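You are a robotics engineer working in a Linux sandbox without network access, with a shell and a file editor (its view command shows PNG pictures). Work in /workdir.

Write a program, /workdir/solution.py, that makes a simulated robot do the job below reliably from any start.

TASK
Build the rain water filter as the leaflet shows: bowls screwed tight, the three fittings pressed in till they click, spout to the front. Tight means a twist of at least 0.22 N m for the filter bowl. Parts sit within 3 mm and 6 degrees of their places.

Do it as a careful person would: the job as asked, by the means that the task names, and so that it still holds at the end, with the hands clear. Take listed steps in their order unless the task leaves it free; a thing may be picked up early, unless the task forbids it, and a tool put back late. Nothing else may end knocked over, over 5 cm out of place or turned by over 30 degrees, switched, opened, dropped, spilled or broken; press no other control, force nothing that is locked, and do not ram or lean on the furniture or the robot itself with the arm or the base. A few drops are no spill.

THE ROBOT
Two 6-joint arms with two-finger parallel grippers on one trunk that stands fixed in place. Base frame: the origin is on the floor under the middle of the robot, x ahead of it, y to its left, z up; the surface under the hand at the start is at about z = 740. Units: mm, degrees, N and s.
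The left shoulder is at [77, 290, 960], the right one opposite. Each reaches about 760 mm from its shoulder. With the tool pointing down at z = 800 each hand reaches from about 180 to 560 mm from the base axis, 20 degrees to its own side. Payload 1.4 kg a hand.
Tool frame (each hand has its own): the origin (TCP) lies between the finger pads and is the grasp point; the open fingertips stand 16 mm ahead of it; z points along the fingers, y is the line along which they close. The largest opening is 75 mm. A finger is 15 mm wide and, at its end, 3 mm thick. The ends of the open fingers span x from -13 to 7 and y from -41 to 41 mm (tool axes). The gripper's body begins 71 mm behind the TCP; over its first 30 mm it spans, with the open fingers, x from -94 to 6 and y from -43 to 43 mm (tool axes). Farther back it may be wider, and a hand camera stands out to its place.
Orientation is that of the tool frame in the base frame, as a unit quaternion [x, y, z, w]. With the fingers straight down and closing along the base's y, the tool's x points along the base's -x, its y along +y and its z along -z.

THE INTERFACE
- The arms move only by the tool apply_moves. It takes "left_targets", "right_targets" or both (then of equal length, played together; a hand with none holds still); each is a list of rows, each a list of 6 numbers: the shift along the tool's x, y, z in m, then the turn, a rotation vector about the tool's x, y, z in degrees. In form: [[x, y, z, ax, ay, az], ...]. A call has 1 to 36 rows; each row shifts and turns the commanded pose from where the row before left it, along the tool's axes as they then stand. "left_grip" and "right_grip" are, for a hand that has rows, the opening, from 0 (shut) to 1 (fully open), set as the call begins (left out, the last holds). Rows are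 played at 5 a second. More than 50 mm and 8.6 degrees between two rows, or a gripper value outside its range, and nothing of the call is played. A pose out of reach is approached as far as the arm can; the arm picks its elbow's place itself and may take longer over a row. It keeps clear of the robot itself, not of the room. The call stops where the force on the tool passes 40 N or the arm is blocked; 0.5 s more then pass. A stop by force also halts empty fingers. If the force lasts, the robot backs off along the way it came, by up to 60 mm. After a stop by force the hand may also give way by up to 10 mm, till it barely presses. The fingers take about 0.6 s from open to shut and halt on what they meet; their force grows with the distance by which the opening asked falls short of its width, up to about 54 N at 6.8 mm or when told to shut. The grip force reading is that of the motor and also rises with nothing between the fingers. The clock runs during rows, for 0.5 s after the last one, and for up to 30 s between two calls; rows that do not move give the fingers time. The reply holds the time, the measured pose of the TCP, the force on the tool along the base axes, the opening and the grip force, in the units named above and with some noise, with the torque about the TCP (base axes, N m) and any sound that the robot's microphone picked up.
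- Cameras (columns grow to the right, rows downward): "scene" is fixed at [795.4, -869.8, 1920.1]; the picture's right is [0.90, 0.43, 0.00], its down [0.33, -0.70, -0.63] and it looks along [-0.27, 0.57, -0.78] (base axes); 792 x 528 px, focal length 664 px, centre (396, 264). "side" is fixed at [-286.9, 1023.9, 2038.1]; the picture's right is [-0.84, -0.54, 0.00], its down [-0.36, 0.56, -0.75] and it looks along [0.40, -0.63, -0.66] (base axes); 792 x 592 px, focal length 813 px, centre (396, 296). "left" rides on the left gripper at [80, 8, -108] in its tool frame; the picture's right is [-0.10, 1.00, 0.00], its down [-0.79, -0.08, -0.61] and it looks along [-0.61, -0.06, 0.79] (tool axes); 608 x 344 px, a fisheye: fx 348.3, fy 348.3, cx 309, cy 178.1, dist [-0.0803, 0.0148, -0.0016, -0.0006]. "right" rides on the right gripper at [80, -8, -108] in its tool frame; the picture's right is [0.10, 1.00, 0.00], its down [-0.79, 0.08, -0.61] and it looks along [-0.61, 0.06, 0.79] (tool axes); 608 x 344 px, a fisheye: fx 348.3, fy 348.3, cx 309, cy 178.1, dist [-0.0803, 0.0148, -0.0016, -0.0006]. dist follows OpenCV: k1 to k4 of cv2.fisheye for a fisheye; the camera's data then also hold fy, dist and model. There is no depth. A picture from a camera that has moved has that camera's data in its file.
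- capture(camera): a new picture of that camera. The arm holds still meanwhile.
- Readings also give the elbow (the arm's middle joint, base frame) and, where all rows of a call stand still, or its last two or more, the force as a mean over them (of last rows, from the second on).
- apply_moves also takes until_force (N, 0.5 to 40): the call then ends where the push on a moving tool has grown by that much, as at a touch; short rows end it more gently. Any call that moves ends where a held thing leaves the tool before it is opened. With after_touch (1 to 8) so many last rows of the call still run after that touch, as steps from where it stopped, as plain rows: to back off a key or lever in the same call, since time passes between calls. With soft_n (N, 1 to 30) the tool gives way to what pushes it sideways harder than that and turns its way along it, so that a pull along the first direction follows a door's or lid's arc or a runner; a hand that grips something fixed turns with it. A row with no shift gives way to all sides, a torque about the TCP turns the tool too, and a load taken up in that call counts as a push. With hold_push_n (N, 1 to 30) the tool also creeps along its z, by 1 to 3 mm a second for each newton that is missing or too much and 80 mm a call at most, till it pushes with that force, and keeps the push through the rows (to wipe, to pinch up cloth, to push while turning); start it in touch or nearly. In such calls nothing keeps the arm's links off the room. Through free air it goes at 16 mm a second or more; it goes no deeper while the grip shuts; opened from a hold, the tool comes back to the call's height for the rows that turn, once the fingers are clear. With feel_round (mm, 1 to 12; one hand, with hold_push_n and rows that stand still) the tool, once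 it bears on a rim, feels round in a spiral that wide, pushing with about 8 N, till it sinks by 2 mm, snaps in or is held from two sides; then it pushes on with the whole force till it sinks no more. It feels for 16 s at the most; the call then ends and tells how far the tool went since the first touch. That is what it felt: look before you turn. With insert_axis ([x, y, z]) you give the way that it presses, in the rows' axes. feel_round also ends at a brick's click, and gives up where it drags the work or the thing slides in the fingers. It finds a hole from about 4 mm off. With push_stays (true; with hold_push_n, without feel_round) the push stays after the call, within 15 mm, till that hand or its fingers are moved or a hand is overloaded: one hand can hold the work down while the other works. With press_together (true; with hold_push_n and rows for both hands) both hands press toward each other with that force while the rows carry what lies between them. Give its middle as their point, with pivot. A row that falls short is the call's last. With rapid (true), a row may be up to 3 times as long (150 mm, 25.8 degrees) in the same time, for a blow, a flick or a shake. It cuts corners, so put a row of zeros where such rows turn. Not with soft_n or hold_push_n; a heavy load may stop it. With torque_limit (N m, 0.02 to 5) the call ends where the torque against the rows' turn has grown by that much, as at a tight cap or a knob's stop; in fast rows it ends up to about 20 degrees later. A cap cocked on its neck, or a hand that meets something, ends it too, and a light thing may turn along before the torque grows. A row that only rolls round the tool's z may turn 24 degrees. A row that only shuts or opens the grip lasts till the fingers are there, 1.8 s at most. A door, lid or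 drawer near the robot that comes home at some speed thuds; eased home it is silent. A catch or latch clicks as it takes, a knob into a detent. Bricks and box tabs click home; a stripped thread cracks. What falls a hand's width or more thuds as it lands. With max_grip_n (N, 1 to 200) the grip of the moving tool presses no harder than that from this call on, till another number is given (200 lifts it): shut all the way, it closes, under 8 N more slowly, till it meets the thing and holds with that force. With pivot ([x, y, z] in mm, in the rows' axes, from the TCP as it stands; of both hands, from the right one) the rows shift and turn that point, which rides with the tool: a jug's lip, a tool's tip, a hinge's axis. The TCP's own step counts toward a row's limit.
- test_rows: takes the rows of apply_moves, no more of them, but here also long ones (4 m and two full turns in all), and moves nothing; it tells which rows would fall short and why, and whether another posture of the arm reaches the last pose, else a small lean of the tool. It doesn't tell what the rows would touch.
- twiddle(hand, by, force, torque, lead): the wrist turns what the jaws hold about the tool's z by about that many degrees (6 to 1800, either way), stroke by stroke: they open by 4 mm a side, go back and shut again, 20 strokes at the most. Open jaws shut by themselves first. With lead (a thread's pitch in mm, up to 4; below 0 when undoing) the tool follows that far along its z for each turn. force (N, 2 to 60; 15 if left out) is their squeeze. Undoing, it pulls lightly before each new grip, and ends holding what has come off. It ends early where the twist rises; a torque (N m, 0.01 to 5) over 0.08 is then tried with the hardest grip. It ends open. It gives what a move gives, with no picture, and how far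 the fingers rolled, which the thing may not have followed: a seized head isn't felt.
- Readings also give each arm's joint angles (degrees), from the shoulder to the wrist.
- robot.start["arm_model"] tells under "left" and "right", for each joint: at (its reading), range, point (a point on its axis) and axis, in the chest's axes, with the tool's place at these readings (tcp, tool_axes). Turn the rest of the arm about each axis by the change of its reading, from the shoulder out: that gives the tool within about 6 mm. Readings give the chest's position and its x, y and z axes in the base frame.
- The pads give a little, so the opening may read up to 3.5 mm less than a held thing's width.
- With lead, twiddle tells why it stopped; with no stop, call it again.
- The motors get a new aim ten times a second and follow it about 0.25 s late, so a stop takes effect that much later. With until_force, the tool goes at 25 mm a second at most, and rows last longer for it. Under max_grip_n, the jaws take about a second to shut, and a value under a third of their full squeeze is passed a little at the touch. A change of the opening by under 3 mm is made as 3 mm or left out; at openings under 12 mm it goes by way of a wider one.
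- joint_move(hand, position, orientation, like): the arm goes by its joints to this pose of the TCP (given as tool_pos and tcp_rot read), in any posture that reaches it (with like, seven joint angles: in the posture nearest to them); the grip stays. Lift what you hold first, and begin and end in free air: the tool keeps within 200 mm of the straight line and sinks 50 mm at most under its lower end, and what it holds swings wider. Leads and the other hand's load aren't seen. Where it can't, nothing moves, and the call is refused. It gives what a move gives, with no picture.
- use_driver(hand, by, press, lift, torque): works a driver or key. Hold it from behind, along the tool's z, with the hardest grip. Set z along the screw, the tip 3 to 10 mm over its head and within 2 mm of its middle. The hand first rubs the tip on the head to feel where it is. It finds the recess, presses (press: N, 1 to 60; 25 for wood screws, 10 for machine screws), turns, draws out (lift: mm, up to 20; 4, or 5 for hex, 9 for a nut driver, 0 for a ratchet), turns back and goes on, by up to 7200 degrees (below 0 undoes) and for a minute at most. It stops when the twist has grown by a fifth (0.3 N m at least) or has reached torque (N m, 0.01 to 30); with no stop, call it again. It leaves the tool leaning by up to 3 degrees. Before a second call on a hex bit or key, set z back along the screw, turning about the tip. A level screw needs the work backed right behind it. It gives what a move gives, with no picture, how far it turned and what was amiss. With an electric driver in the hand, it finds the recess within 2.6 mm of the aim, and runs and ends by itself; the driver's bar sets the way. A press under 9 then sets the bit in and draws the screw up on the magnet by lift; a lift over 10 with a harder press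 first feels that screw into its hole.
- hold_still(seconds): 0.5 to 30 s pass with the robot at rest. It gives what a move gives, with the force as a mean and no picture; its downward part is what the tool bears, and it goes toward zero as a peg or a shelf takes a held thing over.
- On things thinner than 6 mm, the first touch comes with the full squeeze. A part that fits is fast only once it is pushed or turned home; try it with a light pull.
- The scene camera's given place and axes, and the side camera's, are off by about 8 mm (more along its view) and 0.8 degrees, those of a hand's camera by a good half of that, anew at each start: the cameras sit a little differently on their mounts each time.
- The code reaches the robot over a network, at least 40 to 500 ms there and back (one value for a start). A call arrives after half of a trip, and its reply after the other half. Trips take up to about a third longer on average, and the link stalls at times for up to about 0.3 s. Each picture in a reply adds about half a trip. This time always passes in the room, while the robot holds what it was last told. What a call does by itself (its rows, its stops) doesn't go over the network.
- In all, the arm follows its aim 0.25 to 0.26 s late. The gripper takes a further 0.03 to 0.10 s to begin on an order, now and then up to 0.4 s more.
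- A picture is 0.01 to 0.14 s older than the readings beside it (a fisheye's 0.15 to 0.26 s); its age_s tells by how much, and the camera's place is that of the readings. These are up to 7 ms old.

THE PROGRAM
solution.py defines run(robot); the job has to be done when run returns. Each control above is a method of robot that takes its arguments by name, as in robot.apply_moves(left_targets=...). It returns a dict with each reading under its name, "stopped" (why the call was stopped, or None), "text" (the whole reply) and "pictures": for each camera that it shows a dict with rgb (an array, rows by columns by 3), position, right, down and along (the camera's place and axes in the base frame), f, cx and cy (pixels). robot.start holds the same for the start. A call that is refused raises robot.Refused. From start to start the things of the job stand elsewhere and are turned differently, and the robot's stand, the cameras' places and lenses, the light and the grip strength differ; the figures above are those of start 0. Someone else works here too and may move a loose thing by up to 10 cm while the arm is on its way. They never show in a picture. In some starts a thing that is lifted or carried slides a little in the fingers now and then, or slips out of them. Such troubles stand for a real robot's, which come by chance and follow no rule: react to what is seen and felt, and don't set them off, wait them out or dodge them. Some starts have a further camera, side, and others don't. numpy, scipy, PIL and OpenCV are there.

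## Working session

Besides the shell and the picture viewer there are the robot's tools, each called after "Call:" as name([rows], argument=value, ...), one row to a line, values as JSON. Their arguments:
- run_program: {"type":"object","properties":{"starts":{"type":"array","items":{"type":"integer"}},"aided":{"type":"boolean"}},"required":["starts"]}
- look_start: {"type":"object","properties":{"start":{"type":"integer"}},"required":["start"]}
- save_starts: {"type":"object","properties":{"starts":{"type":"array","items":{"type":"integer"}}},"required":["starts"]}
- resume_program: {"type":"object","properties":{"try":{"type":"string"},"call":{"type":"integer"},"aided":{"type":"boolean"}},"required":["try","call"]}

Start 0 reads:
time: 0.0
left_tool_pos: [309.1, 120.8, 1000.2]
left_tcp_rot: [0.005, 1.0, -0.006, -0.001]
left_contact_force: [-0.1, 0.8, 0.0]
left_torque: [-0.03, -0.01, -0.02]
left_opening: 75.0
left_finger_force: 0.1
left_joint angles: [31.2, 15.8, 0.0, 82.0, 81.9, 89.3, 30.5]
left_elbow: [138.1, 252.9, 1213.8]
right_tool_pos: [291.8, -161.4, 974.0]
right_tcp_rot: [-0.003, 1.0, 0.005, -0.001]
right_contact_force: [0.4, -0.5, 0.4]
right_torque: [-0.02, 0.02, -0.01]
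right_opening: 75.0
right_finger_force: 0.0
right_joint angles: [26.4, 7.8, 0.0, 97.6, 74.4, 89.4, 26.1]
right_elbow: [109.9, -275.0, 1222.0]
chest position: [-0.0, -0.0, 960.0]
chest axes: [[1.0, 0.0, 0.0], [0.0, 1.0, 0.0], [0.0, 0.0, 1.0]]
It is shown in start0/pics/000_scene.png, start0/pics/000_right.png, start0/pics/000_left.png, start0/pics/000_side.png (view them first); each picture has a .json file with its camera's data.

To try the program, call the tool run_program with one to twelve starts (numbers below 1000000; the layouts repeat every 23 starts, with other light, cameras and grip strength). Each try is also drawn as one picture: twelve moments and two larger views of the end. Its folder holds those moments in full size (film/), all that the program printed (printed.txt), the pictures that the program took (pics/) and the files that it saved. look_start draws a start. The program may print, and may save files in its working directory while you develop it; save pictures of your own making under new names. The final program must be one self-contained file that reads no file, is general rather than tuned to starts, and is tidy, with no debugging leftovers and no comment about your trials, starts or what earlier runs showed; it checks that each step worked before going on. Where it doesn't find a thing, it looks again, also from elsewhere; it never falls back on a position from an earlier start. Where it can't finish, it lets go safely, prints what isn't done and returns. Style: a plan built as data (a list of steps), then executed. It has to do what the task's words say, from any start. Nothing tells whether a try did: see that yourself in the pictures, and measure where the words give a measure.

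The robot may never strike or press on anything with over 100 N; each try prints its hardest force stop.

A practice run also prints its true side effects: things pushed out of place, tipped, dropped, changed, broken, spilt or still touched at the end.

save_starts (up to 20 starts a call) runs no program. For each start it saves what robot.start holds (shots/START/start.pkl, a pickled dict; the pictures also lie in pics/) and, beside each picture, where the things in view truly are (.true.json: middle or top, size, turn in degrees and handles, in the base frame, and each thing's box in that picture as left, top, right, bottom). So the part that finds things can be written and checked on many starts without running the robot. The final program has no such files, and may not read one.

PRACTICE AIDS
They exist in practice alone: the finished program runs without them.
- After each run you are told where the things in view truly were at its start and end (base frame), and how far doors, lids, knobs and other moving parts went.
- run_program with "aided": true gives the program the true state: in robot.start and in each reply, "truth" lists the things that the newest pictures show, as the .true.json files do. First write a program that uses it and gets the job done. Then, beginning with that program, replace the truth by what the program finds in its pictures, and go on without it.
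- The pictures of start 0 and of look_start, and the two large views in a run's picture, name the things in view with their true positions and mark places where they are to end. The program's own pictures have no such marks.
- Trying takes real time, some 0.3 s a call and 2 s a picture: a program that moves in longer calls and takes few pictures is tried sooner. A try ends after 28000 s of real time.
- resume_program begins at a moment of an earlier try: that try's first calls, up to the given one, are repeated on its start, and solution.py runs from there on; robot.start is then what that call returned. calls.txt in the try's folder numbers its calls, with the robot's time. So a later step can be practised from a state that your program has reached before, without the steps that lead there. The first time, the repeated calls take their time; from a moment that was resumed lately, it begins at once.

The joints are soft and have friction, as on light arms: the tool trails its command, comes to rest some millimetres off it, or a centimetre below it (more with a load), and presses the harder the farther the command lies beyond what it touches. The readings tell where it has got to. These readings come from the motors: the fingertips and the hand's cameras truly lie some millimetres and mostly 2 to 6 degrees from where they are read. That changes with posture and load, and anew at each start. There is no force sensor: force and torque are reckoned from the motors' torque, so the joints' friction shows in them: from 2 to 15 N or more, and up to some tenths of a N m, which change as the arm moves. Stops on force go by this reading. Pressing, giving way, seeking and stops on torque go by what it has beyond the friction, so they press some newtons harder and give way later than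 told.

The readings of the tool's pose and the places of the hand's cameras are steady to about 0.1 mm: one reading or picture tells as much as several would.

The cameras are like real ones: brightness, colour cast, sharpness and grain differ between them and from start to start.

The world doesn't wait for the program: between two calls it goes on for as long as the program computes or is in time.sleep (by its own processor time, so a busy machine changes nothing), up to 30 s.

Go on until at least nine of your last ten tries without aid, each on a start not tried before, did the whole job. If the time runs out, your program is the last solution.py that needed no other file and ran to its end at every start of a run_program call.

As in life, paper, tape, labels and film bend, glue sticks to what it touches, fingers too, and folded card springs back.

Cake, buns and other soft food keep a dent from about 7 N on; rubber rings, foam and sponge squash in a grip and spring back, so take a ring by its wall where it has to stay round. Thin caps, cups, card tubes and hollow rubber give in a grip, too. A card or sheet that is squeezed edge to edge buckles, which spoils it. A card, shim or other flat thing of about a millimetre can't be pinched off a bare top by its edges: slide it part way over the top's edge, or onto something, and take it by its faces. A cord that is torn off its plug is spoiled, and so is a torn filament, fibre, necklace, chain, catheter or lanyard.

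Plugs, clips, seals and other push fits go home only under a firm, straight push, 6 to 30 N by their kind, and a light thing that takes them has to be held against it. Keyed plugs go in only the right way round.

```bash
cd /workdir; ls -laR . | head -50; cat start0/pics/*.json; nproc; free -g; python3 -c "import cv2, scipy, numpy; print(cv2.__version__, scipy.__version__, numpy.__version__)"
```

```text
.:
total 16
drwxr-xr-x  4 agent agent 4096 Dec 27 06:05 .
drwxr-xr-x 22 root  root  4096 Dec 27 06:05 ..
drwxr-xr-x  2 agent agent 4096 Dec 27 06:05 pics
drwxr-xr-x  3 agent agent 4096 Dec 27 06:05 start0

./pics:
total 8
drwxr-xr-x 2 agent agent 4096 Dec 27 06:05 .
drwxr-xr-x 4 agent agent 4096 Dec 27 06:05 ..

./start0:
total 12
drwxr-xr-x 3 agent agent 4096 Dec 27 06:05 .
drwxr-xr-x 4 agent agent 4096 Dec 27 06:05 ..
drwxr-xr-x 2 agent agent 4096 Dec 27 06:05 pics

./start0/pics:
total 2104
drwxr-xr-x 2 agent agent   4096 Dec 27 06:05 .
drwxr-xr-x 3 agent agent   4096 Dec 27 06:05 ..
-rw-r--r-- 1 agent agent    274 Jan  1  1970 000_left.json
-rw-r--r-- 1 agent agent 310039 Jan  1  1970 000_left.png
-rw-r--r-- 1 agent agent    275 Jan  1  1970 000_right.json
-rw-r--r-- 1 agent agent 333021 Jan  1  1970 000_right.png
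-rw-r--r-- 1 agent agent    195 Jan  1  1970 000_scene.json
-rw-r--r-- 1 agent agent 679061 Jan  1  1970 000_scene.png
-rw-r--r-- 1 agent agent    199 Jan  1  1970 000_side.json
-rw-r--r-- 1 agent agent 801010 Jan  1  1970 000_side.png
{"position": [229.7, 131.8, 1108.4], "right": [0.1095, 0.9939, -0.0136], "down": [0.7854, -0.0781, 0.614], "along": [0.6092, -0.078, -0.7892], "f": 348.3, "cx": 309.0, "cy": 178.1, "fy": 348.3, "dist": [-0.0803, 0.0148, -0.0016, -0.0006], "model": "fisheye", "age_s": 0.245}{"position": [212.0, -171.1, 1082.1], "right": [-0.1023, 0.9947, 0.0096], "down": [0.7864, 0.0749, 0.6132], "along": [0.6092, 0.0702, -0.7899], "f": 348.3, "cx": 309.0, "cy": 178.1, "fy": 348.3, "dist": [-0.0803, 0.0148, -0.0016, -0.0006], "model": "fisheye", "age_s": 0.211}{"position": [795.4, -869.8, 1920.1], "right": [0.9041, 0.4273, 0.0], "down": [0.3321, -0.7026, -0.6293], "along": [-0.2689, 0.569, -0.7772], "f": 663.8, "cx": 396.0, "cy": 264.0, "age_s": 0.103}{"position": [-286.9, 1023.9, 2038.1], "right": [-0.8418, -0.5398, 0.0], "down": [-0.3575, 0.5574, -0.7493], "along": [0.4045, -0.6308, -0.6622], "f": 813.3, "cx": 396.0, "cy": 296.0, "age_s": 0.081}2
               total        used        free      shared  buff/cache   available
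Mem:               3           0           3           0           0           3
Swap:              0           0           0
4.12.0 1.16.1 2.3.5
```

View /workdir/start0/pics/000_scene.png

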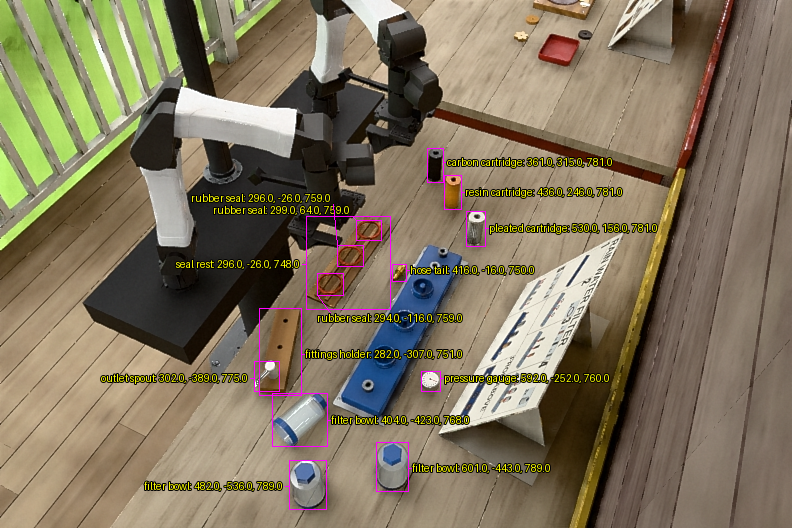

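View /workdir/start0/pics/000_right.png

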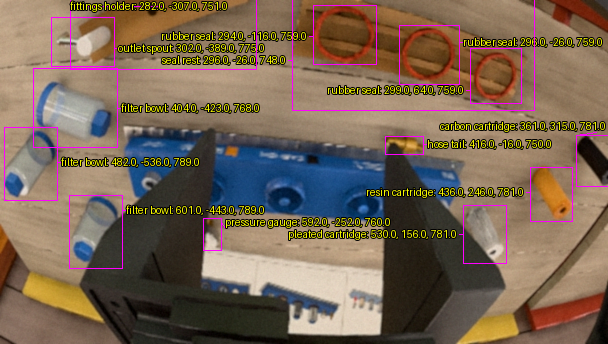

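View /workdir/start0/pics/000_left.png

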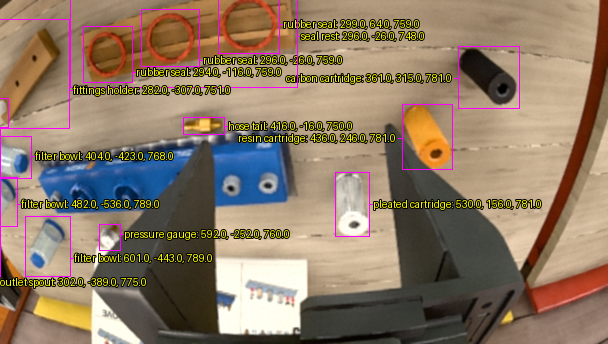

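View /workdir/start0/pics/000_side.png

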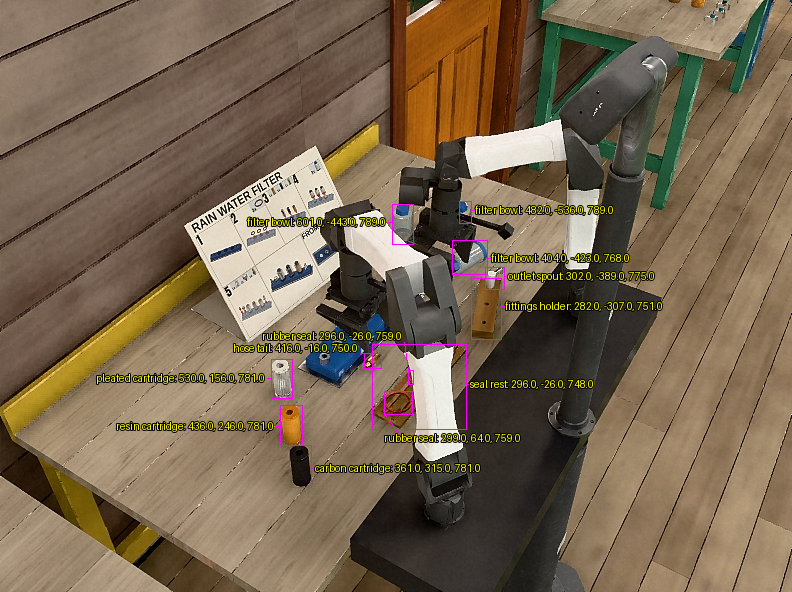

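Call:
save_starts(starts=[0,1,2,3,4,5,6,7,8,9,10,11,12,13,14,15,16,17,18,19])

```text
shots/0: start.pkl, pics/000_scene.true.json, pics/000_right.true.json, pics/000_left.true.json, pics/000_side.true.json
shots/1: start.pkl, pics/000_scene.true.json, pics/000_right.true.json, pics/000_left.true.json, pics/000_side.true.json
shots/2: start.pkl, pics/000_scene.true.json, pics/000_right.true.json, pics/000_left.true.json, pics/000_side.true.json
shots/3: start.pkl, pics/000_scene.true.json, pics/000_right.true.json, pics/000_left.true.json, pics/000_side.true.json
shots/4: start.pkl, pics/000_scene.true.json, pics/000_right.true.json, pics/000_left.true.json, pics/000_side.true.json
shots/5: start.pkl, pics/000_scene.true.json, pics/000_right.true.json, pics/000_left.true.json, pics/000_side.true.json
shots/6: start.pkl, pics/000_scene.true.json, pics/000_right.true.json, pics/000_left.true.json, pics/000_side.true.json
shots/7: start.pkl, pics/000_scene.true.json, pics/000_right.true.json, pics/000_left.true.json, pics/000_side.true.json
shots/8: start.pkl, pics/000_scene.true.json, pics/000_right.true.json, pics/000_left.true.json, pics/000_side.true.json
shots/9: start.pkl, pics/000_scene.true.json, pics/000_right.true.json, pics/000_left.true.json, pics/000_side.true.json
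shots/10: start.pkl, pics/000_scene.true.json, pics/000_right.true.json, pics/000_left.true.json, pics/000_side.true.json
shots/11: start.pkl, pics/000_scene.true.json, pics/000_right.true.json, pics/000_left.true.json, pics/000_side.true.json
shots/12: start.pkl, pics/000_scene.true.json, pics/000_right.true.json, pics/000_left.true.json, pics/000_side.true.json
shots/13: start.pkl, pics/000_scene.true.json, pics/000_right.true.json, pics/000_left.true.json, pics/000_side.true.json
shots/14: start.pkl, pics/000_scene.true.json, pics/000_right.true.json, pics/000_left.true.json, pics/000_side.true.json
shots/15: start.pkl, pics/000_scene.true.json, pics/000_right.true.json, pics/000_left.true.json, pics/000_side.true.json
shots/16: start.pkl, pics/000_scene.true.json, pics/000_right.true.json, pics/000_left.true.json, pics/000_side.true.json
shots/17: start.pkl, pics/000_scene.true.json, pics/000_right.true.json, pics/000_left.true.json, pics/000_side.true.json
shots/18: start.pkl, pics/000_scene.true.json, pics/000_right.true.json, pics/000_left.true.json, pics/000_side.true.json
shots/19: start.pkl, pics/000_scene.true.json, pics/000_right.true.json, pics/000_left.true.json, pics/000_side.true.json
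```

Call:
look_start(start=1)

```text
time: 0.0
left_tool_pos: [317.0, 99.3, 976.0]
left_tcp_rot: [0.005, 1.0, -0.007, 0.0]
left_contact_force: [-0.5, -0.3, 0.8]
left_torque: [0.03, 0.0, 0.0]
left_opening: 75.0
left_finger_force: 0.0
left_joint angles: [33.4, 19.5, 0.0, 82.6, 77.5, 89.3, 32.9]
left_elbow: [150.2, 240.0, 1208.9]
right_tool_pos: [343.7, -197.5, 975.4]
right_tcp_rot: [-0.003, 1.0, -0.005, 0.003]
right_contact_force: [-0.1, -1.0, 0.3]
right_torque: [-0.06, 0.0, -0.02]
right_opening: 75.0
right_finger_force: 0.0
right_joint angles: [17.7, 15.5, 0.0, 88.0, 76.3, 90.7, 17.4]
right_elbow: [145.8, -272.0, 1213.9]
chest position: [-0.0, -0.1, 959.8]
chest axes: [[1.0, 0.0, 0.0], [0.0, 1.0, 0.0], [0.0, 0.0, 1.0]]
pictures: runs/002_start1/pics/000_scene.png, runs/002_start1/pics/000_right.png, runs/002_start1/pics/000_left.png, runs/002_start1/pics/000_side.png
```

Call:
save_starts(starts=[20,21,22,23,24,25,26,27,28,29,30,31,32,33,34,35,36,37,38,39])

```text
shots/20: start.pkl, pics/000_scene.true.json, pics/000_right.true.json, pics/000_left.true.json, pics/000_side.true.json
shots/21: start.pkl, pics/000_scene.true.json, pics/000_right.true.json, pics/000_left.true.json, pics/000_side.true.json
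shots/22: start.pkl, pics/000_scene.true.json, pics/000_right.true.json, pics/000_left.true.json, pics/000_side.true.json
shots/23: start.pkl, pics/000_scene.true.json, pics/000_right.true.json, pics/000_left.true.json, pics/000_side.true.json
shots/24: start.pkl, pics/000_scene.true.json, pics/000_right.true.json, pics/000_left.true.json, pics/000_side.true.json
shots/25: start.pkl, pics/000_scene.true.json, pics/000_right.true.json, pics/000_left.true.json, pics/000_side.true.json
shots/26: start.pkl, pics/000_scene.true.json, pics/000_right.true.json, pics/000_left.true.json, pics/000_side.true.json
shots/27: start.pkl, pics/000_scene.true.json, pics/000_right.true.json, pics/000_left.true.json, pics/000_side.true.json
shots/28: start.pkl, pics/000_scene.true.json, pics/000_right.true.json, pics/000_left.true.json, pics/000_side.true.json
shots/29: start.pkl, pics/000_scene.true.json, pics/000_right.true.json, pics/000_left.true.json, pics/000_side.true.json
shots/30: start.pkl, pics/000_scene.true.json, pics/000_right.true.json, pics/000_left.true.json, pics/000_side.true.json
shots/31: start.pkl, pics/000_scene.true.json, pics/000_right.true.json, pics/000_left.true.json, pics/000_side.true.json
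shots/32: start.pkl, pics/000_scene.true.json, pics/000_right.true.json, pics/000_left.true.json, pics/000_side.true.json
shots/33: start.pkl, pics/000_scene.true.json, pics/000_right.true.json, pics/000_left.true.json, pics/000_side.true.json
shots/34: start.pkl, pics/000_scene.true.json, pics/000_right.true.json, pics/000_left.true.json, pics/000_side.true.json
shots/35: start.pkl, pics/000_scene.true.json, pics/000_right.true.json, pics/000_left.true.json, pics/000_side.true.json
shots/36: start.pkl, pics/000_scene.true.json, pics/000_right.true.json, pics/000_left.true.json, pics/000_side.true.json
shots/37: start.pkl, pics/000_scene.true.json, pics/000_right.true.json, pics/000_left.true.json, pics/000_side.true.json
shots/38: start.pkl, pics/000_scene.true.json, pics/000_right.true.json, pics/000_left.true.json, pics/000_side.true.json
shots/39: start.pkl, pics/000_scene.true.json, pics/000_right.true.json, pics/000_left.true.json, pics/000_side.true.json
```

```bash
cd /workdir; ls shots/0 shots/0/pics; cat shots/0/pics/000_scene.true.json; echo; python3 -c "
import pickle
s=pickle.load(open('shots/0/start.pkl','rb'))
for k,v in s.items():
    if k=='pictures':
        for c,p in v.items(): print(c,{a:(b if a!='rgb' else b.shape) for a,b in p.items()})
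    else: print(k,repr(v))
"
```

```text
shots/0:
pics
start.pkl

shots/0/pics:
000_left.json
000_left.png
000_left.true.json
000_right.json
000_right.png
000_right.true.json
000_scene.json
000_scene.png
000_scene.true.json
000_side.json
000_side.png
000_side.true.json
{"time_s": 0.0, "things": [{"name": "rubber seal", "centre": [299.0, 64.0, 759.0], "size": [58.0, 58.0, 6.0], "yaw": -92.0, "tilt": 0, "foot_top_z": [756.0, 761.0], "box": [356, 220, 381, 240]}, {"name": "pleated cartridge", "centre": [530.0, 156.0, 781.0], "size": [36.0, 36.0, 82.0], "yaw": 78.0, "tilt": 0, "foot_top_z": [740.0, 822.0], "box": [466, 211, 485, 246]}, {"name": "rubber seal", "centre": [296.0, -26.0, 759.0], "size": [58.0, 58.0, 6.0], "yaw": -92.0, "tilt": 0, "foot_top_z": [756.0, 761.0], "box": [337, 245, 363, 266]}, {"name": "carbon cartridge", "centre": [361.0, 315.0, 781.0], "size": [36.0, 36.0, 82.0], "yaw": 136.0, "tilt": 0, "foot_top_z": [740.0, 822.0], "box": [427, 148, 443, 182]}, {"name": "rubber seal", "centre": [294.0, -116.0, 759.0], "size": [58.0, 58.0, 6.0], "yaw": -92.0, "tilt": 0, "foot_top_z": [756.0, 761.0], "box": [317, 273, 343, 295]}, {"name": "resin cartridge", "centre": [436.0, 246.0, 781.0], "size": [36.0, 36.0, 82.0], "yaw": 62.0, "tilt": 0, "foot_top_z": [740.0, 822.0], "box": [444, 175, 461, 209]}, {"name": "filter bowl", "centre": [601.0, -443.0, 789.0], "size": [58.0, 58.0, 99.0], "yaw": -98.0, "tilt": 0, "foot_top_z": [740.0, 839.0], "box": [376, 442, 408, 491]}, {"name": "filter bowl", "centre": [482.0, -536.0, 789.0], "size": [58.0, 58.0, 99.0], "yaw": -75.0, "tilt": 0, "foot_top_z": [740.0, 839.0], "box": [289, 460, 326, 509]}, {"name": "filter bowl", "centre": [404.0, -423.0, 768.0], "size": [58.0, 58.0, 99.0], "yaw": 73.0, "tilt": 91, "foot_top_z": [739.0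, 798.0], "box": [272, 393, 327, 446]}, {"name": "hose tail", "centre": [416.0, -16.0, 750.0], "size": [20.0, 20.0, 48.0], "yaw": -96.0, "tilt": 90, "foot_top_z": [740.0, 760.0], "box": [392, 264, 406, 281]}, {"name": "pressure gauge", "centre": [592.0, -252.0, 760.0], "size": [36.0, 36.0, 40.0], "yaw": 150.0, "tilt": 0, "foot_top_z": [740.0, 780.0], "box": [421, 371, 440, 391]}, {"name": "outlet spout", "centre": [302.0, -389.0, 775.0], "size": [21.0, 63.0, 52.0], "yaw": -9.0, "tilt": 4, "foot_top_z": [747.0, 803.0], "box": [254, 361, 279, 391]}, {"name": "seal rest", "centre": [296.0, -26.0, 748.0], "size": [270.0, 70.0, 16.0], "yaw": -92.0, "tilt": 0, "foot_top_z": [740.0, 756.0], "box": [306, 216, 390, 309]}, {"name": "fittings holder", "centre": [282.0, -307.0, 751.0], "size": [190.0, 50.0, 22.0], "yaw": -69.0, "tilt": 0, "foot_top_z": [740.0, 762.0], "box": [259, 308, 301, 395]}]}
stopped None
text 'time: 0.0\nleft_tool_pos: [309.1, 120.8, 1000.2]\nleft_tcp_rot: [0.005, 1.0, -0.006, -0.001]\nleft_contact_force: [-0.1, 0.8, 0.0]\nleft_torque: [-0.03, -0.01, -0.02]\nleft_opening: 75.0\nleft_finger_force: 0.1\nleft_joint angles: [31.2, 15.8, 0.0, 82.0, 81.9, 89.3, 30.5]\nleft_elbow: [138.1, 252.9, 1213.8]\nright_tool_pos: [291.8, -161.4, 974.0]\nright_tcp_rot: [-0.003, 1.0, 0.005, -0.001]\nright_contact_force: [0.4, -0.5, 0.4]\nright_torque: [-0.02, 0.02, -0.01]\nright_opening: 75.0\nright_finger_force: 0.0\nright_joint angles: [26.4, 7.8, 0.0, 97.6, 74.4, 89.4, 26.1]\nright_elbow: [109.9, -275.0, 1222.0]\nchest position: [-0.0, -0.0, 960.0]\nchest axes: [[1.0, 0.0, 0.0], [0.0, 1.0, 0.0], [0.0, 0.0, 1.0]]'
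time 0.0
left_tool_pos [309.1, 120.8, 1000.2]
left_tcp_rot [0.005, 1.0, -0.006, -0.001]
left_contact_force [-0.1, 0.8, 0.0]
left_torque [-0.03, -0.01, -0.02]
left_opening 75.0
left_finger_force 0.1
left_joint angles [31.2, 15.8, 0.0, 82.0, 81.9, 89.3, 30.5]
left_elbow [138.1, 252.9, 1213.8]
right_tool_pos [291.8, -161.4, 974.0]
right_tcp_rot [-0.003, 1.0, 0.005, -0.001]
right_contact_force [0.4, -0.5, 0.4]
right_torque [-0.02, 0.02, -0.01]
right_opening 75.0
right_finger_force 0.0
right_joint angles [26.4, 7.8, 0.0, 97.6, 74.4, 89.4, 26.1]
right_elbow [109.9, -275.0, 1222.0]
chest position [-0.0, -0.0, 960.0]
chest axes [[1.0, 0.0, 0.0], [0.0, 1.0, 0.0], [0.0, 0.0, 1.0]]
scene {'position': array([ 795.4, -869.8, 1920.1]), 'right': array([0.9041, 0.4273, 0.    ]), 'down': array([ 0.3321, -0.7026, -0.6293]), 'along': array([-0.2689,  0.569 , -0.7772]), 'f': 663.8, 'cx': 396.0, 'cy': 264.0, 'age_s': 0.103, 'rgb': (528, 792, 3)}
right {'position': array([ 212. , -171.1, 1082.1]), 'right': array([-0.1023,  0.9947,  0.0096]), 'down': array([0.7864, 0.0749, 0.6132]), 'along': array([ 0.6092,  0.0702, -0.7899]), 'f': 348.3, 'cx': 309.0, 'cy': 178.1, 'fy': 348.3, 'dist': array([-0.0803,  0.0148, -0.0016, -0.0006]), 'model': 'fisheye', 'age_s': 0.211, 'rgb': (344, 608, 3)}
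left {'position': array([ 229.7,  131.8, 1108.4]), 'right': array([ 0.1095,  0.9939, -0.0136]), 'down': array([ 0.7854, -0.0781,  0.614 ]), 'along': array([ 0.6092, -0.078 , -0.7892]), 'f': 348.3, 'cx': 309.0, 'cy': 178.1, 'fy': 348.3, 'dist': array([-0.0803,  0.0148, -0.0016, -0.0006]), 'model': 'fisheye', 'age_s': 0.245, 'rgb': (344, 608, 3)}
side {'position': array([-286.9, 1023.9, 2038.1]), 'right': array([-0.8418, -0.5398,  0.    ]), 'down': array([-0.3575,  0.5574, -0.7493]), 'along': array([ 0.4045, -0.6308, -0.6622]), 'f': 813.3, 'cx': 396.0, 'cy': 296.0, 'age_s': 0.081, 'rgb': (592, 792, 3)}
arm_model {'left': {'at': [31.15, 15.76, 0.0, 82.0, 81.92, 89.32, 30.51], 'range': [[-148.0, 173.0], [-88.0, 118.0], [0.0, 0.0], [2.0, 175.0], [-88.0, 88.0], [2.0, 178.0], [-118.0, 118.0]], 'point': [[60.0, 300.0, -40.9], [77.1, 289.6, 0.0], [77.1, 289.6, 0.0], [138.5, 252.5, 254.1], [353.2, 122.8, 280.4], [387.3, 102.1, 206.6], [353.5, 122.1, 171.1]], 'axis': [[0.0, 0.0, -1.0], [0.5173, 0.8558, 0.0], [0.0, 0.0, 0.0], [0.5173, 0.8558, 0.0], [0.5173, 0.8558, 0.0], [0.8558, -0.5173, 0.0055], [0.0014, 0.0129, 0.9999]], 'slides': [False, False, False, False, False, False, False], 'tcp': [309.3, 120.9, 40.2], 'tool_axes': [[-0.9999, 0.0113, 0.0012], [0.0113, 0.9999, -0.0129], [-0.0014, -0.0129, -0.9999]]}, 'right': {'at': [26.39, 7.8, 0.0, 97.62, 74.43, 89.42, 26.1], 'range': [[-148.0, 173.0], [-88.0, 118.0], [0.0, 0.0], [2.0, 175.0], [-88.0, 88.0], [2.0, 178.0], [-118.0, 118.0]], 'point': [[60.0, -300.0, -40.9], [77.9, -291.1, 0.0], [77.9, -291.1, 0.0], [110.0, -275.2, 261.6], [335.9, -163.1, 254.3], [371.4, -145.5, 180.4], [336.0, -162.7, 145.0]], 'axis': [[0.0, 0.0, 1.0], [-0.4444, 0.8958, 0.0], [0.0, 0.0, 0.0], [-0.4444, 0.8958, 0.0], [-0.4444, 0.8958, 0.0], [-0.8958, -0.4444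, -0.0028], [-0.002, 0.0103, -0.9999]], 'slides': [False, False, False, False, False, False, False], 'tcp': [291.7, -161.6, 14.1], 'tool_axes': [[-1.0, -0.0051, 0.002], [-0.0051, 0.9999, 0.0103], [-0.002, 0.0103, -0.9999]]}}
```

```bash
cd /workdir; mkdir -p dev v; cat > dev/truth.py <<'E'
import json,glob,sys
def truth(s):
    out=[]
    for f in glob.glob(f'/workdir/shots/{s}/pics/*.true.json'):
        for t in json.load(open(f))['things']:
            if not any(o['name']==t['name'] and o.get('centre')==t.get('centre') for o in out):
                out.append(t)
    return sorted(out,key=lambda t:t['name'])
if __name__=='__main__':
    for s in range(int(sys.argv[1]),int(sys.argv[2])):
        print('start',s, [f.split('_')[-1][:-4] for f in glob.glob(f'/workdir/shots/{s}/pics/*.png')])
        for t in truth(s):
            print('  ',t['name'],t['centre'],t['size'],t['yaw'],t['tilt'],t['foot_top_z'], {k:v for k,v in t.items() if k not in('name','centre','size','yaw','tilt','foot_top_z','box')} or '')
E
python3 dev/truth.py 0 6
python3 - <<'E'
from PIL import Image
for g in range(3):
    W=Image.new('RGB',(792*2,528*2))
    for i in range(4):
        W.paste(Image.open(f'/workdir/shots/{1+g*4+i}/pics/000_scene.png'),((i%2)*792,(i//2)*528))
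    W.save(f'/workdir/v/sc{g}.png')
E
```

```text
start 0 ['scene', 'left', 'right', 'side']
   carbon cartridge [361.0, 315.0, 781.0] [36.0, 36.0, 82.0] 136.0 0 [740.0, 822.0] 
   filter bowl [601.0, -443.0, 789.0] [58.0, 58.0, 99.0] -98.0 0 [740.0, 839.0] 
   filter bowl [482.0, -536.0, 789.0] [58.0, 58.0, 99.0] -75.0 0 [740.0, 839.0] 
   filter bowl [404.0, -423.0, 768.0] [58.0, 58.0, 99.0] 73.0 91 [739.0, 798.0] 
   fittings holder [282.0, -307.0, 751.0] [190.0, 50.0, 22.0] -69.0 0 [740.0, 762.0] 
   hose tail [416.0, -16.0, 750.0] [20.0, 20.0, 48.0] -96.0 90 [740.0, 760.0] 
   outlet spout [302.0, -389.0, 775.0] [21.0, 63.0, 52.0] -9.0 4 [747.0, 803.0] 
   pleated cartridge [530.0, 156.0, 781.0] [36.0, 36.0, 82.0] 78.0 0 [740.0, 822.0] 
   pressure gauge [592.0, -252.0, 760.0] [36.0, 36.0, 40.0] 150.0 0 [740.0, 780.0] 
   resin cartridge [436.0, 246.0, 781.0] [36.0, 36.0, 82.0] 62.0 0 [740.0, 822.0] 
   rubber seal [299.0, 64.0, 759.0] [58.0, 58.0, 6.0] -92.0 0 [756.0, 761.0] 
   rubber seal [296.0, -26.0, 759.0] [58.0, 58.0, 6.0] -92.0 0 [756.0, 761.0] 
   rubber seal [294.0, -116.0, 759.0] [58.0, 58.0, 6.0] -92.0 0 [756.0, 761.0] 
   seal rest [296.0, -26.0, 748.0] [270.0, 70.0, 16.0] -92.0 0 [740.0, 756.0] 
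start 1 ['scene', 'left', 'right', 'side']
   carbon cartridge [502.0, 228.0, 781.0] [36.0, 36.0, 82.0] 58.0 0 [740.0, 822.0] 
   filter bowl [677.0, -335.0, 768.0] [58.0, 58.0, 99.0] -106.0 91 [739.0, 798.0] 
   filter bowl [484.0, -554.0, 768.0] [58.0, 58.0, 99.0] -132.0 91 [739.0, 798.0] 
   filter bowl [569.0, -439.0, 768.0] [58.0, 58.0, 99.0] 176.0 91 [739.0, 798.0] 
   fittings holder [390.0, -327.0, 751.0] [190.0, 50.0, 22.0] -85.0 0 [740.0, 762.0] 
   hose tail [305.0, -297.0, 750.0] [20.0, 20.0, 48.0] -23.0 90 [740.0, 760.0] 
   outlet spout [387.0, -412.0, 775.0] [21.0, 63.0, 52.0] -25.0 4 [747.0, 803.0] 
   pleated cartridge [598.0, 166.0, 781.0] [36.0, 36.0, 82.0] -166.0 0 [740.0, 822.0] 
   pressure gauge [465.0, -49.0, 760.0] [36.0, 36.0, 40.0] 119.0 0 [740.0, 780.0] 
   resin cartridge [365.0, 237.0, 781.0] [36.0, 36.0, 82.0] 167.0 0 [740.0, 822.0] 
   rubber seal [332.0, 123.0, 759.0] [58.0, 58.0, 6.0] -80.0 0 [756.0, 761.0] 
   rubber seal [348.0, 35.0, 759.0] [58.0, 58.0, 6.0] -80.0 0 [756.0, 761.0] 
   rubber seal [364.0, -54.0, 759.0] [58.0, 58.0, 6.0] -80.0 0 [756.0, 761.0] 
   seal rest [348.0, 35.0, 748.0] [270.0, 70.0, 16.0] -80.0 0 [740.0, 756.0] 
start 2 ['scene', 'left', 'right', 'side']
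   carbon cartridge [362.0, 410.0, 781.0] [36.0, 36.0, 82.0] 48.0 0 [740.0, 822.0] 
   filter bowl [527.0, -386.0, 789.0] [58.0, 58.0, 99.0] -117.0 0 [740.0, 839.0] 
   filter bowl [481.0, -516.0, 789.0] [58.0, 58.0, 99.0] -51.0 0 [740.0, 839.0] 
   filter bowl [365.0, -418.0, 789.0] [58.0, 58.0, 99.0] -78.0 0 [740.0, 839.0] 
   fittings holder [320.0, -260.0, 751.0] [190.0, 50.0, 22.0] -90.0 0 [740.0, 762.0] 
   hose tail [567.0, -117.0, 750.0] [20.0, 20.0, 48.0] -56.0 90 [740.0, 760.0] 
   outlet spout [262.0, -349.0, 748.0] [21.0, 63.0, 52.0] 57.0 90 [734.0, 762.0] 
   pleated cartridge [257.0, 271.0, 781.0] [36.0, 36.0, 82.0] -137.0 0 [740.0, 822.0] 
   pressure gauge [605.0, -211.0, 760.0] [36.0, 36.0, 40.0] 176.0 0 [740.0, 780.0] 
   resin cartridge [554.0, 236.0, 781.0] [36.0, 36.0, 82.0] 150.0 0 [740.0, 822.0] 
   rubber seal [288.0, 83.0, 759.0] [58.0, 58.0, 6.0] -69.0 0 [756.0, 761.0] 
   rubber seal [320.0, -1.0, 759.0] [58.0, 58.0, 6.0] -69.0 0 [756.0, 761.0] 
   rubber seal [353.0, -85.0, 759.0] [58.0, 58.0, 6.0] -69.0 0 [756.0, 761.0] 
   seal rest [320.0, -1.0, 748.0] [270.0, 70.0, 16.0] -69.0 0 [740.0, 756.0] 
start 3 ['scene', 'left', 'right', 'side']
   carbon cartridge [512.0, 236.0, 781.0] [36.0, 36.0, 82.0] -149.0 0 [740.0, 822.0] 
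   filter bowl [597.0, -422.0, 789.0] [58.0, 58.0, 99.0] -84.0 0 [740.0, 839.0] 
   filter bowl [567.0, -514.0, 768.0] [58.0, 58.0, 99.0] -160.0 91 [739.0, 798.0] 
   filter bowl [463.0, -410.0, 768.0] [58.0, 58.0, 99.0] -70.0 91 [739.0, 798.0] 
   fittings holder [370.0, -310.0, 751.0] [190.0, 50.0, 22.0] -90.0 0 [740.0, 762.0] 
   hose tail [447.0, -43.0, 750.0] [20.0, 20.0, 48.0] -55.0 90 [740.0, 760.0] 
   outlet spout [330.0, -402.0, 748.0] [21.0, 63.0, 52.0] -58.0 90 [734.0, 762.0] 
   pleated cartridge [343.0, 227.0, 781.0] [36.0, 36.0, 82.0] 33.0 0 [740.0, 822.0] 
   pressure gauge [473.0, -201.0, 760.0] [36.0, 36.0, 40.0] 135.0 0 [740.0, 780.0] 
   resin cartridge [615.0, 51.0, 781.0] [36.0, 36.0, 82.0] -35.0 0 [740.0, 822.0] 
   rubber seal [307.0, 69.0, 759.0] [58.0, 58.0, 6.0] -91.0 0 [756.0, 761.0] 
   rubber seal [306.0, -21.0, 759.0] [58.0, 58.0, 6.0] -91.0 0 [756.0, 761.0] 
   rubber seal [304.0, -111.0, 759.0] [58.0, 58.0, 6.0] -91.0 0 [756.0, 761.0] 
   seal rest [306.0, -21.0, 748.0] [270.0, 70.0, 16.0] -91.0 0 [740.0, 756.0] 
start 4 ['scene', 'left', 'right', 'side']
   carbon cartridge [607.0, 300.0, 781.0] [36.0, 36.0, 82.0] 99.0 0 [740.0, 822.0] 
   filter bowl [605.0, -423.0, 789.0] [58.0, 58.0, 99.0] -76.0 0 [740.0, 839.0] 
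   filter bowl [422.0, -547.0, 789.0] [58.0, 58.0, 99.0] -91.0 0 [740.0, 839.0] 
   filter bowl [487.0, -449.0, 768.0] [58.0, 58.0, 99.0] -4.0 91 [739.0, 798.0] 
   fittings holder [376.0, -314.0, 751.0] [190.0, 50.0, 22.0] -88.0 0 [740.0, 762.0] 
   hose tail [312.0, -261.0, 750.0] [20.0, 20.0, 48.0] -76.0 90 [740.0, 760.0] 
   outlet spout [368.0, -398.0, 775.0] [21.0, 63.0, 52.0] -28.0 4 [747.0, 803.0] 
   pleated cartridge [673.0, 112.0, 781.0] [36.0, 36.0, 82.0] -40.0 0 [740.0, 822.0] 
   pressure gauge [293.0, -218.0, 760.0] [36.0, 36.0, 40.0] -70.0 0 [740.0, 780.0] 
   resin cartridge [581.0, 203.0, 781.0] [36.0, 36.0, 82.0] -2.0 0 [740.0, 822.0] 
   rubber seal [387.0, 92.0, 759.0] [58.0, 58.0, 6.0] -97.0 0 [756.0, 761.0] 
   rubber seal [376.0, 2.0, 759.0] [58.0, 58.0, 6.0] -97.0 0 [756.0, 761.0] 
   rubber seal [364.0, -87.0, 759.0] [58.0, 58.0, 6.0] -97.0 0 [756.0, 761.0] 
   seal rest [376.0, 2.0, 748.0] [270.0, 70.0, 16.0] -97.0 0 [740.0, 756.0] 
start 5 ['scene', 'left', 'right', 'side']
   carbon cartridge [494.0, 346.0, 781.0] [36.0, 36.0, 82.0] 59.0 0 [740.0, 822.0] 
   filter bowl [518.0, -267.0, 789.0] [58.0, 58.0, 99.0] -96.0 0 [740.0, 839.0] 
   filter bowl [473.0, -389.0, 768.0] [58.0, 58.0, 99.0] -21.0 91 [739.0, 798.0] 
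   filter bowl [427.0, -270.0, 768.0] [58.0, 58.0, 99.0] 76.0 91 [739.0, 798.0] 
   fittings holder [320.0, -160.0, 751.0] [190.0, 50.0, 22.0] -90.0 0 [740.0, 762.0] 
   hose tail [404.0, 148.0, 750.0] [20.0, 20.0, 48.0] 154.0 90 [740.0, 760.0] 
   outlet spout [245.0, -225.0, 748.0] [21.0, 63.0, 52.0] 51.0 90 [734.0, 762.0] 
   pleated cartridge [616.0, 183.0, 781.0] [36.0, 36.0, 82.0] -6.0 0 [740.0, 822.0] 
   pressure gauge [346.0, -380.0, 760.0] [36.0, 36.0, 40.0] 142.0 0 [740.0, 780.0] 
   resin cartridge [393.0, 334.0, 781.0] [36.0, 36.0, 82.0] 2.0 0 [740.0, 822.0] 
   rubber seal [307.0, 184.0, 759.0] [58.0, 58.0, 6.0] -103.0 0 [756.0, 761.0] 
   rubber seal [288.0, 96.0, 759.0] [58.0, 58.0, 6.0] -103.0 0 [756.0, 761.0] 
   rubber seal [268.0, 8.0, 759.0] [58.0, 58.0, 6.0] -103.0 0 [756.0, 761.0] 
   seal rest [288.0, 96.0, 748.0] [270.0, 70.0, 16.0] -103.0 0 [740.0, 756.0] 
```

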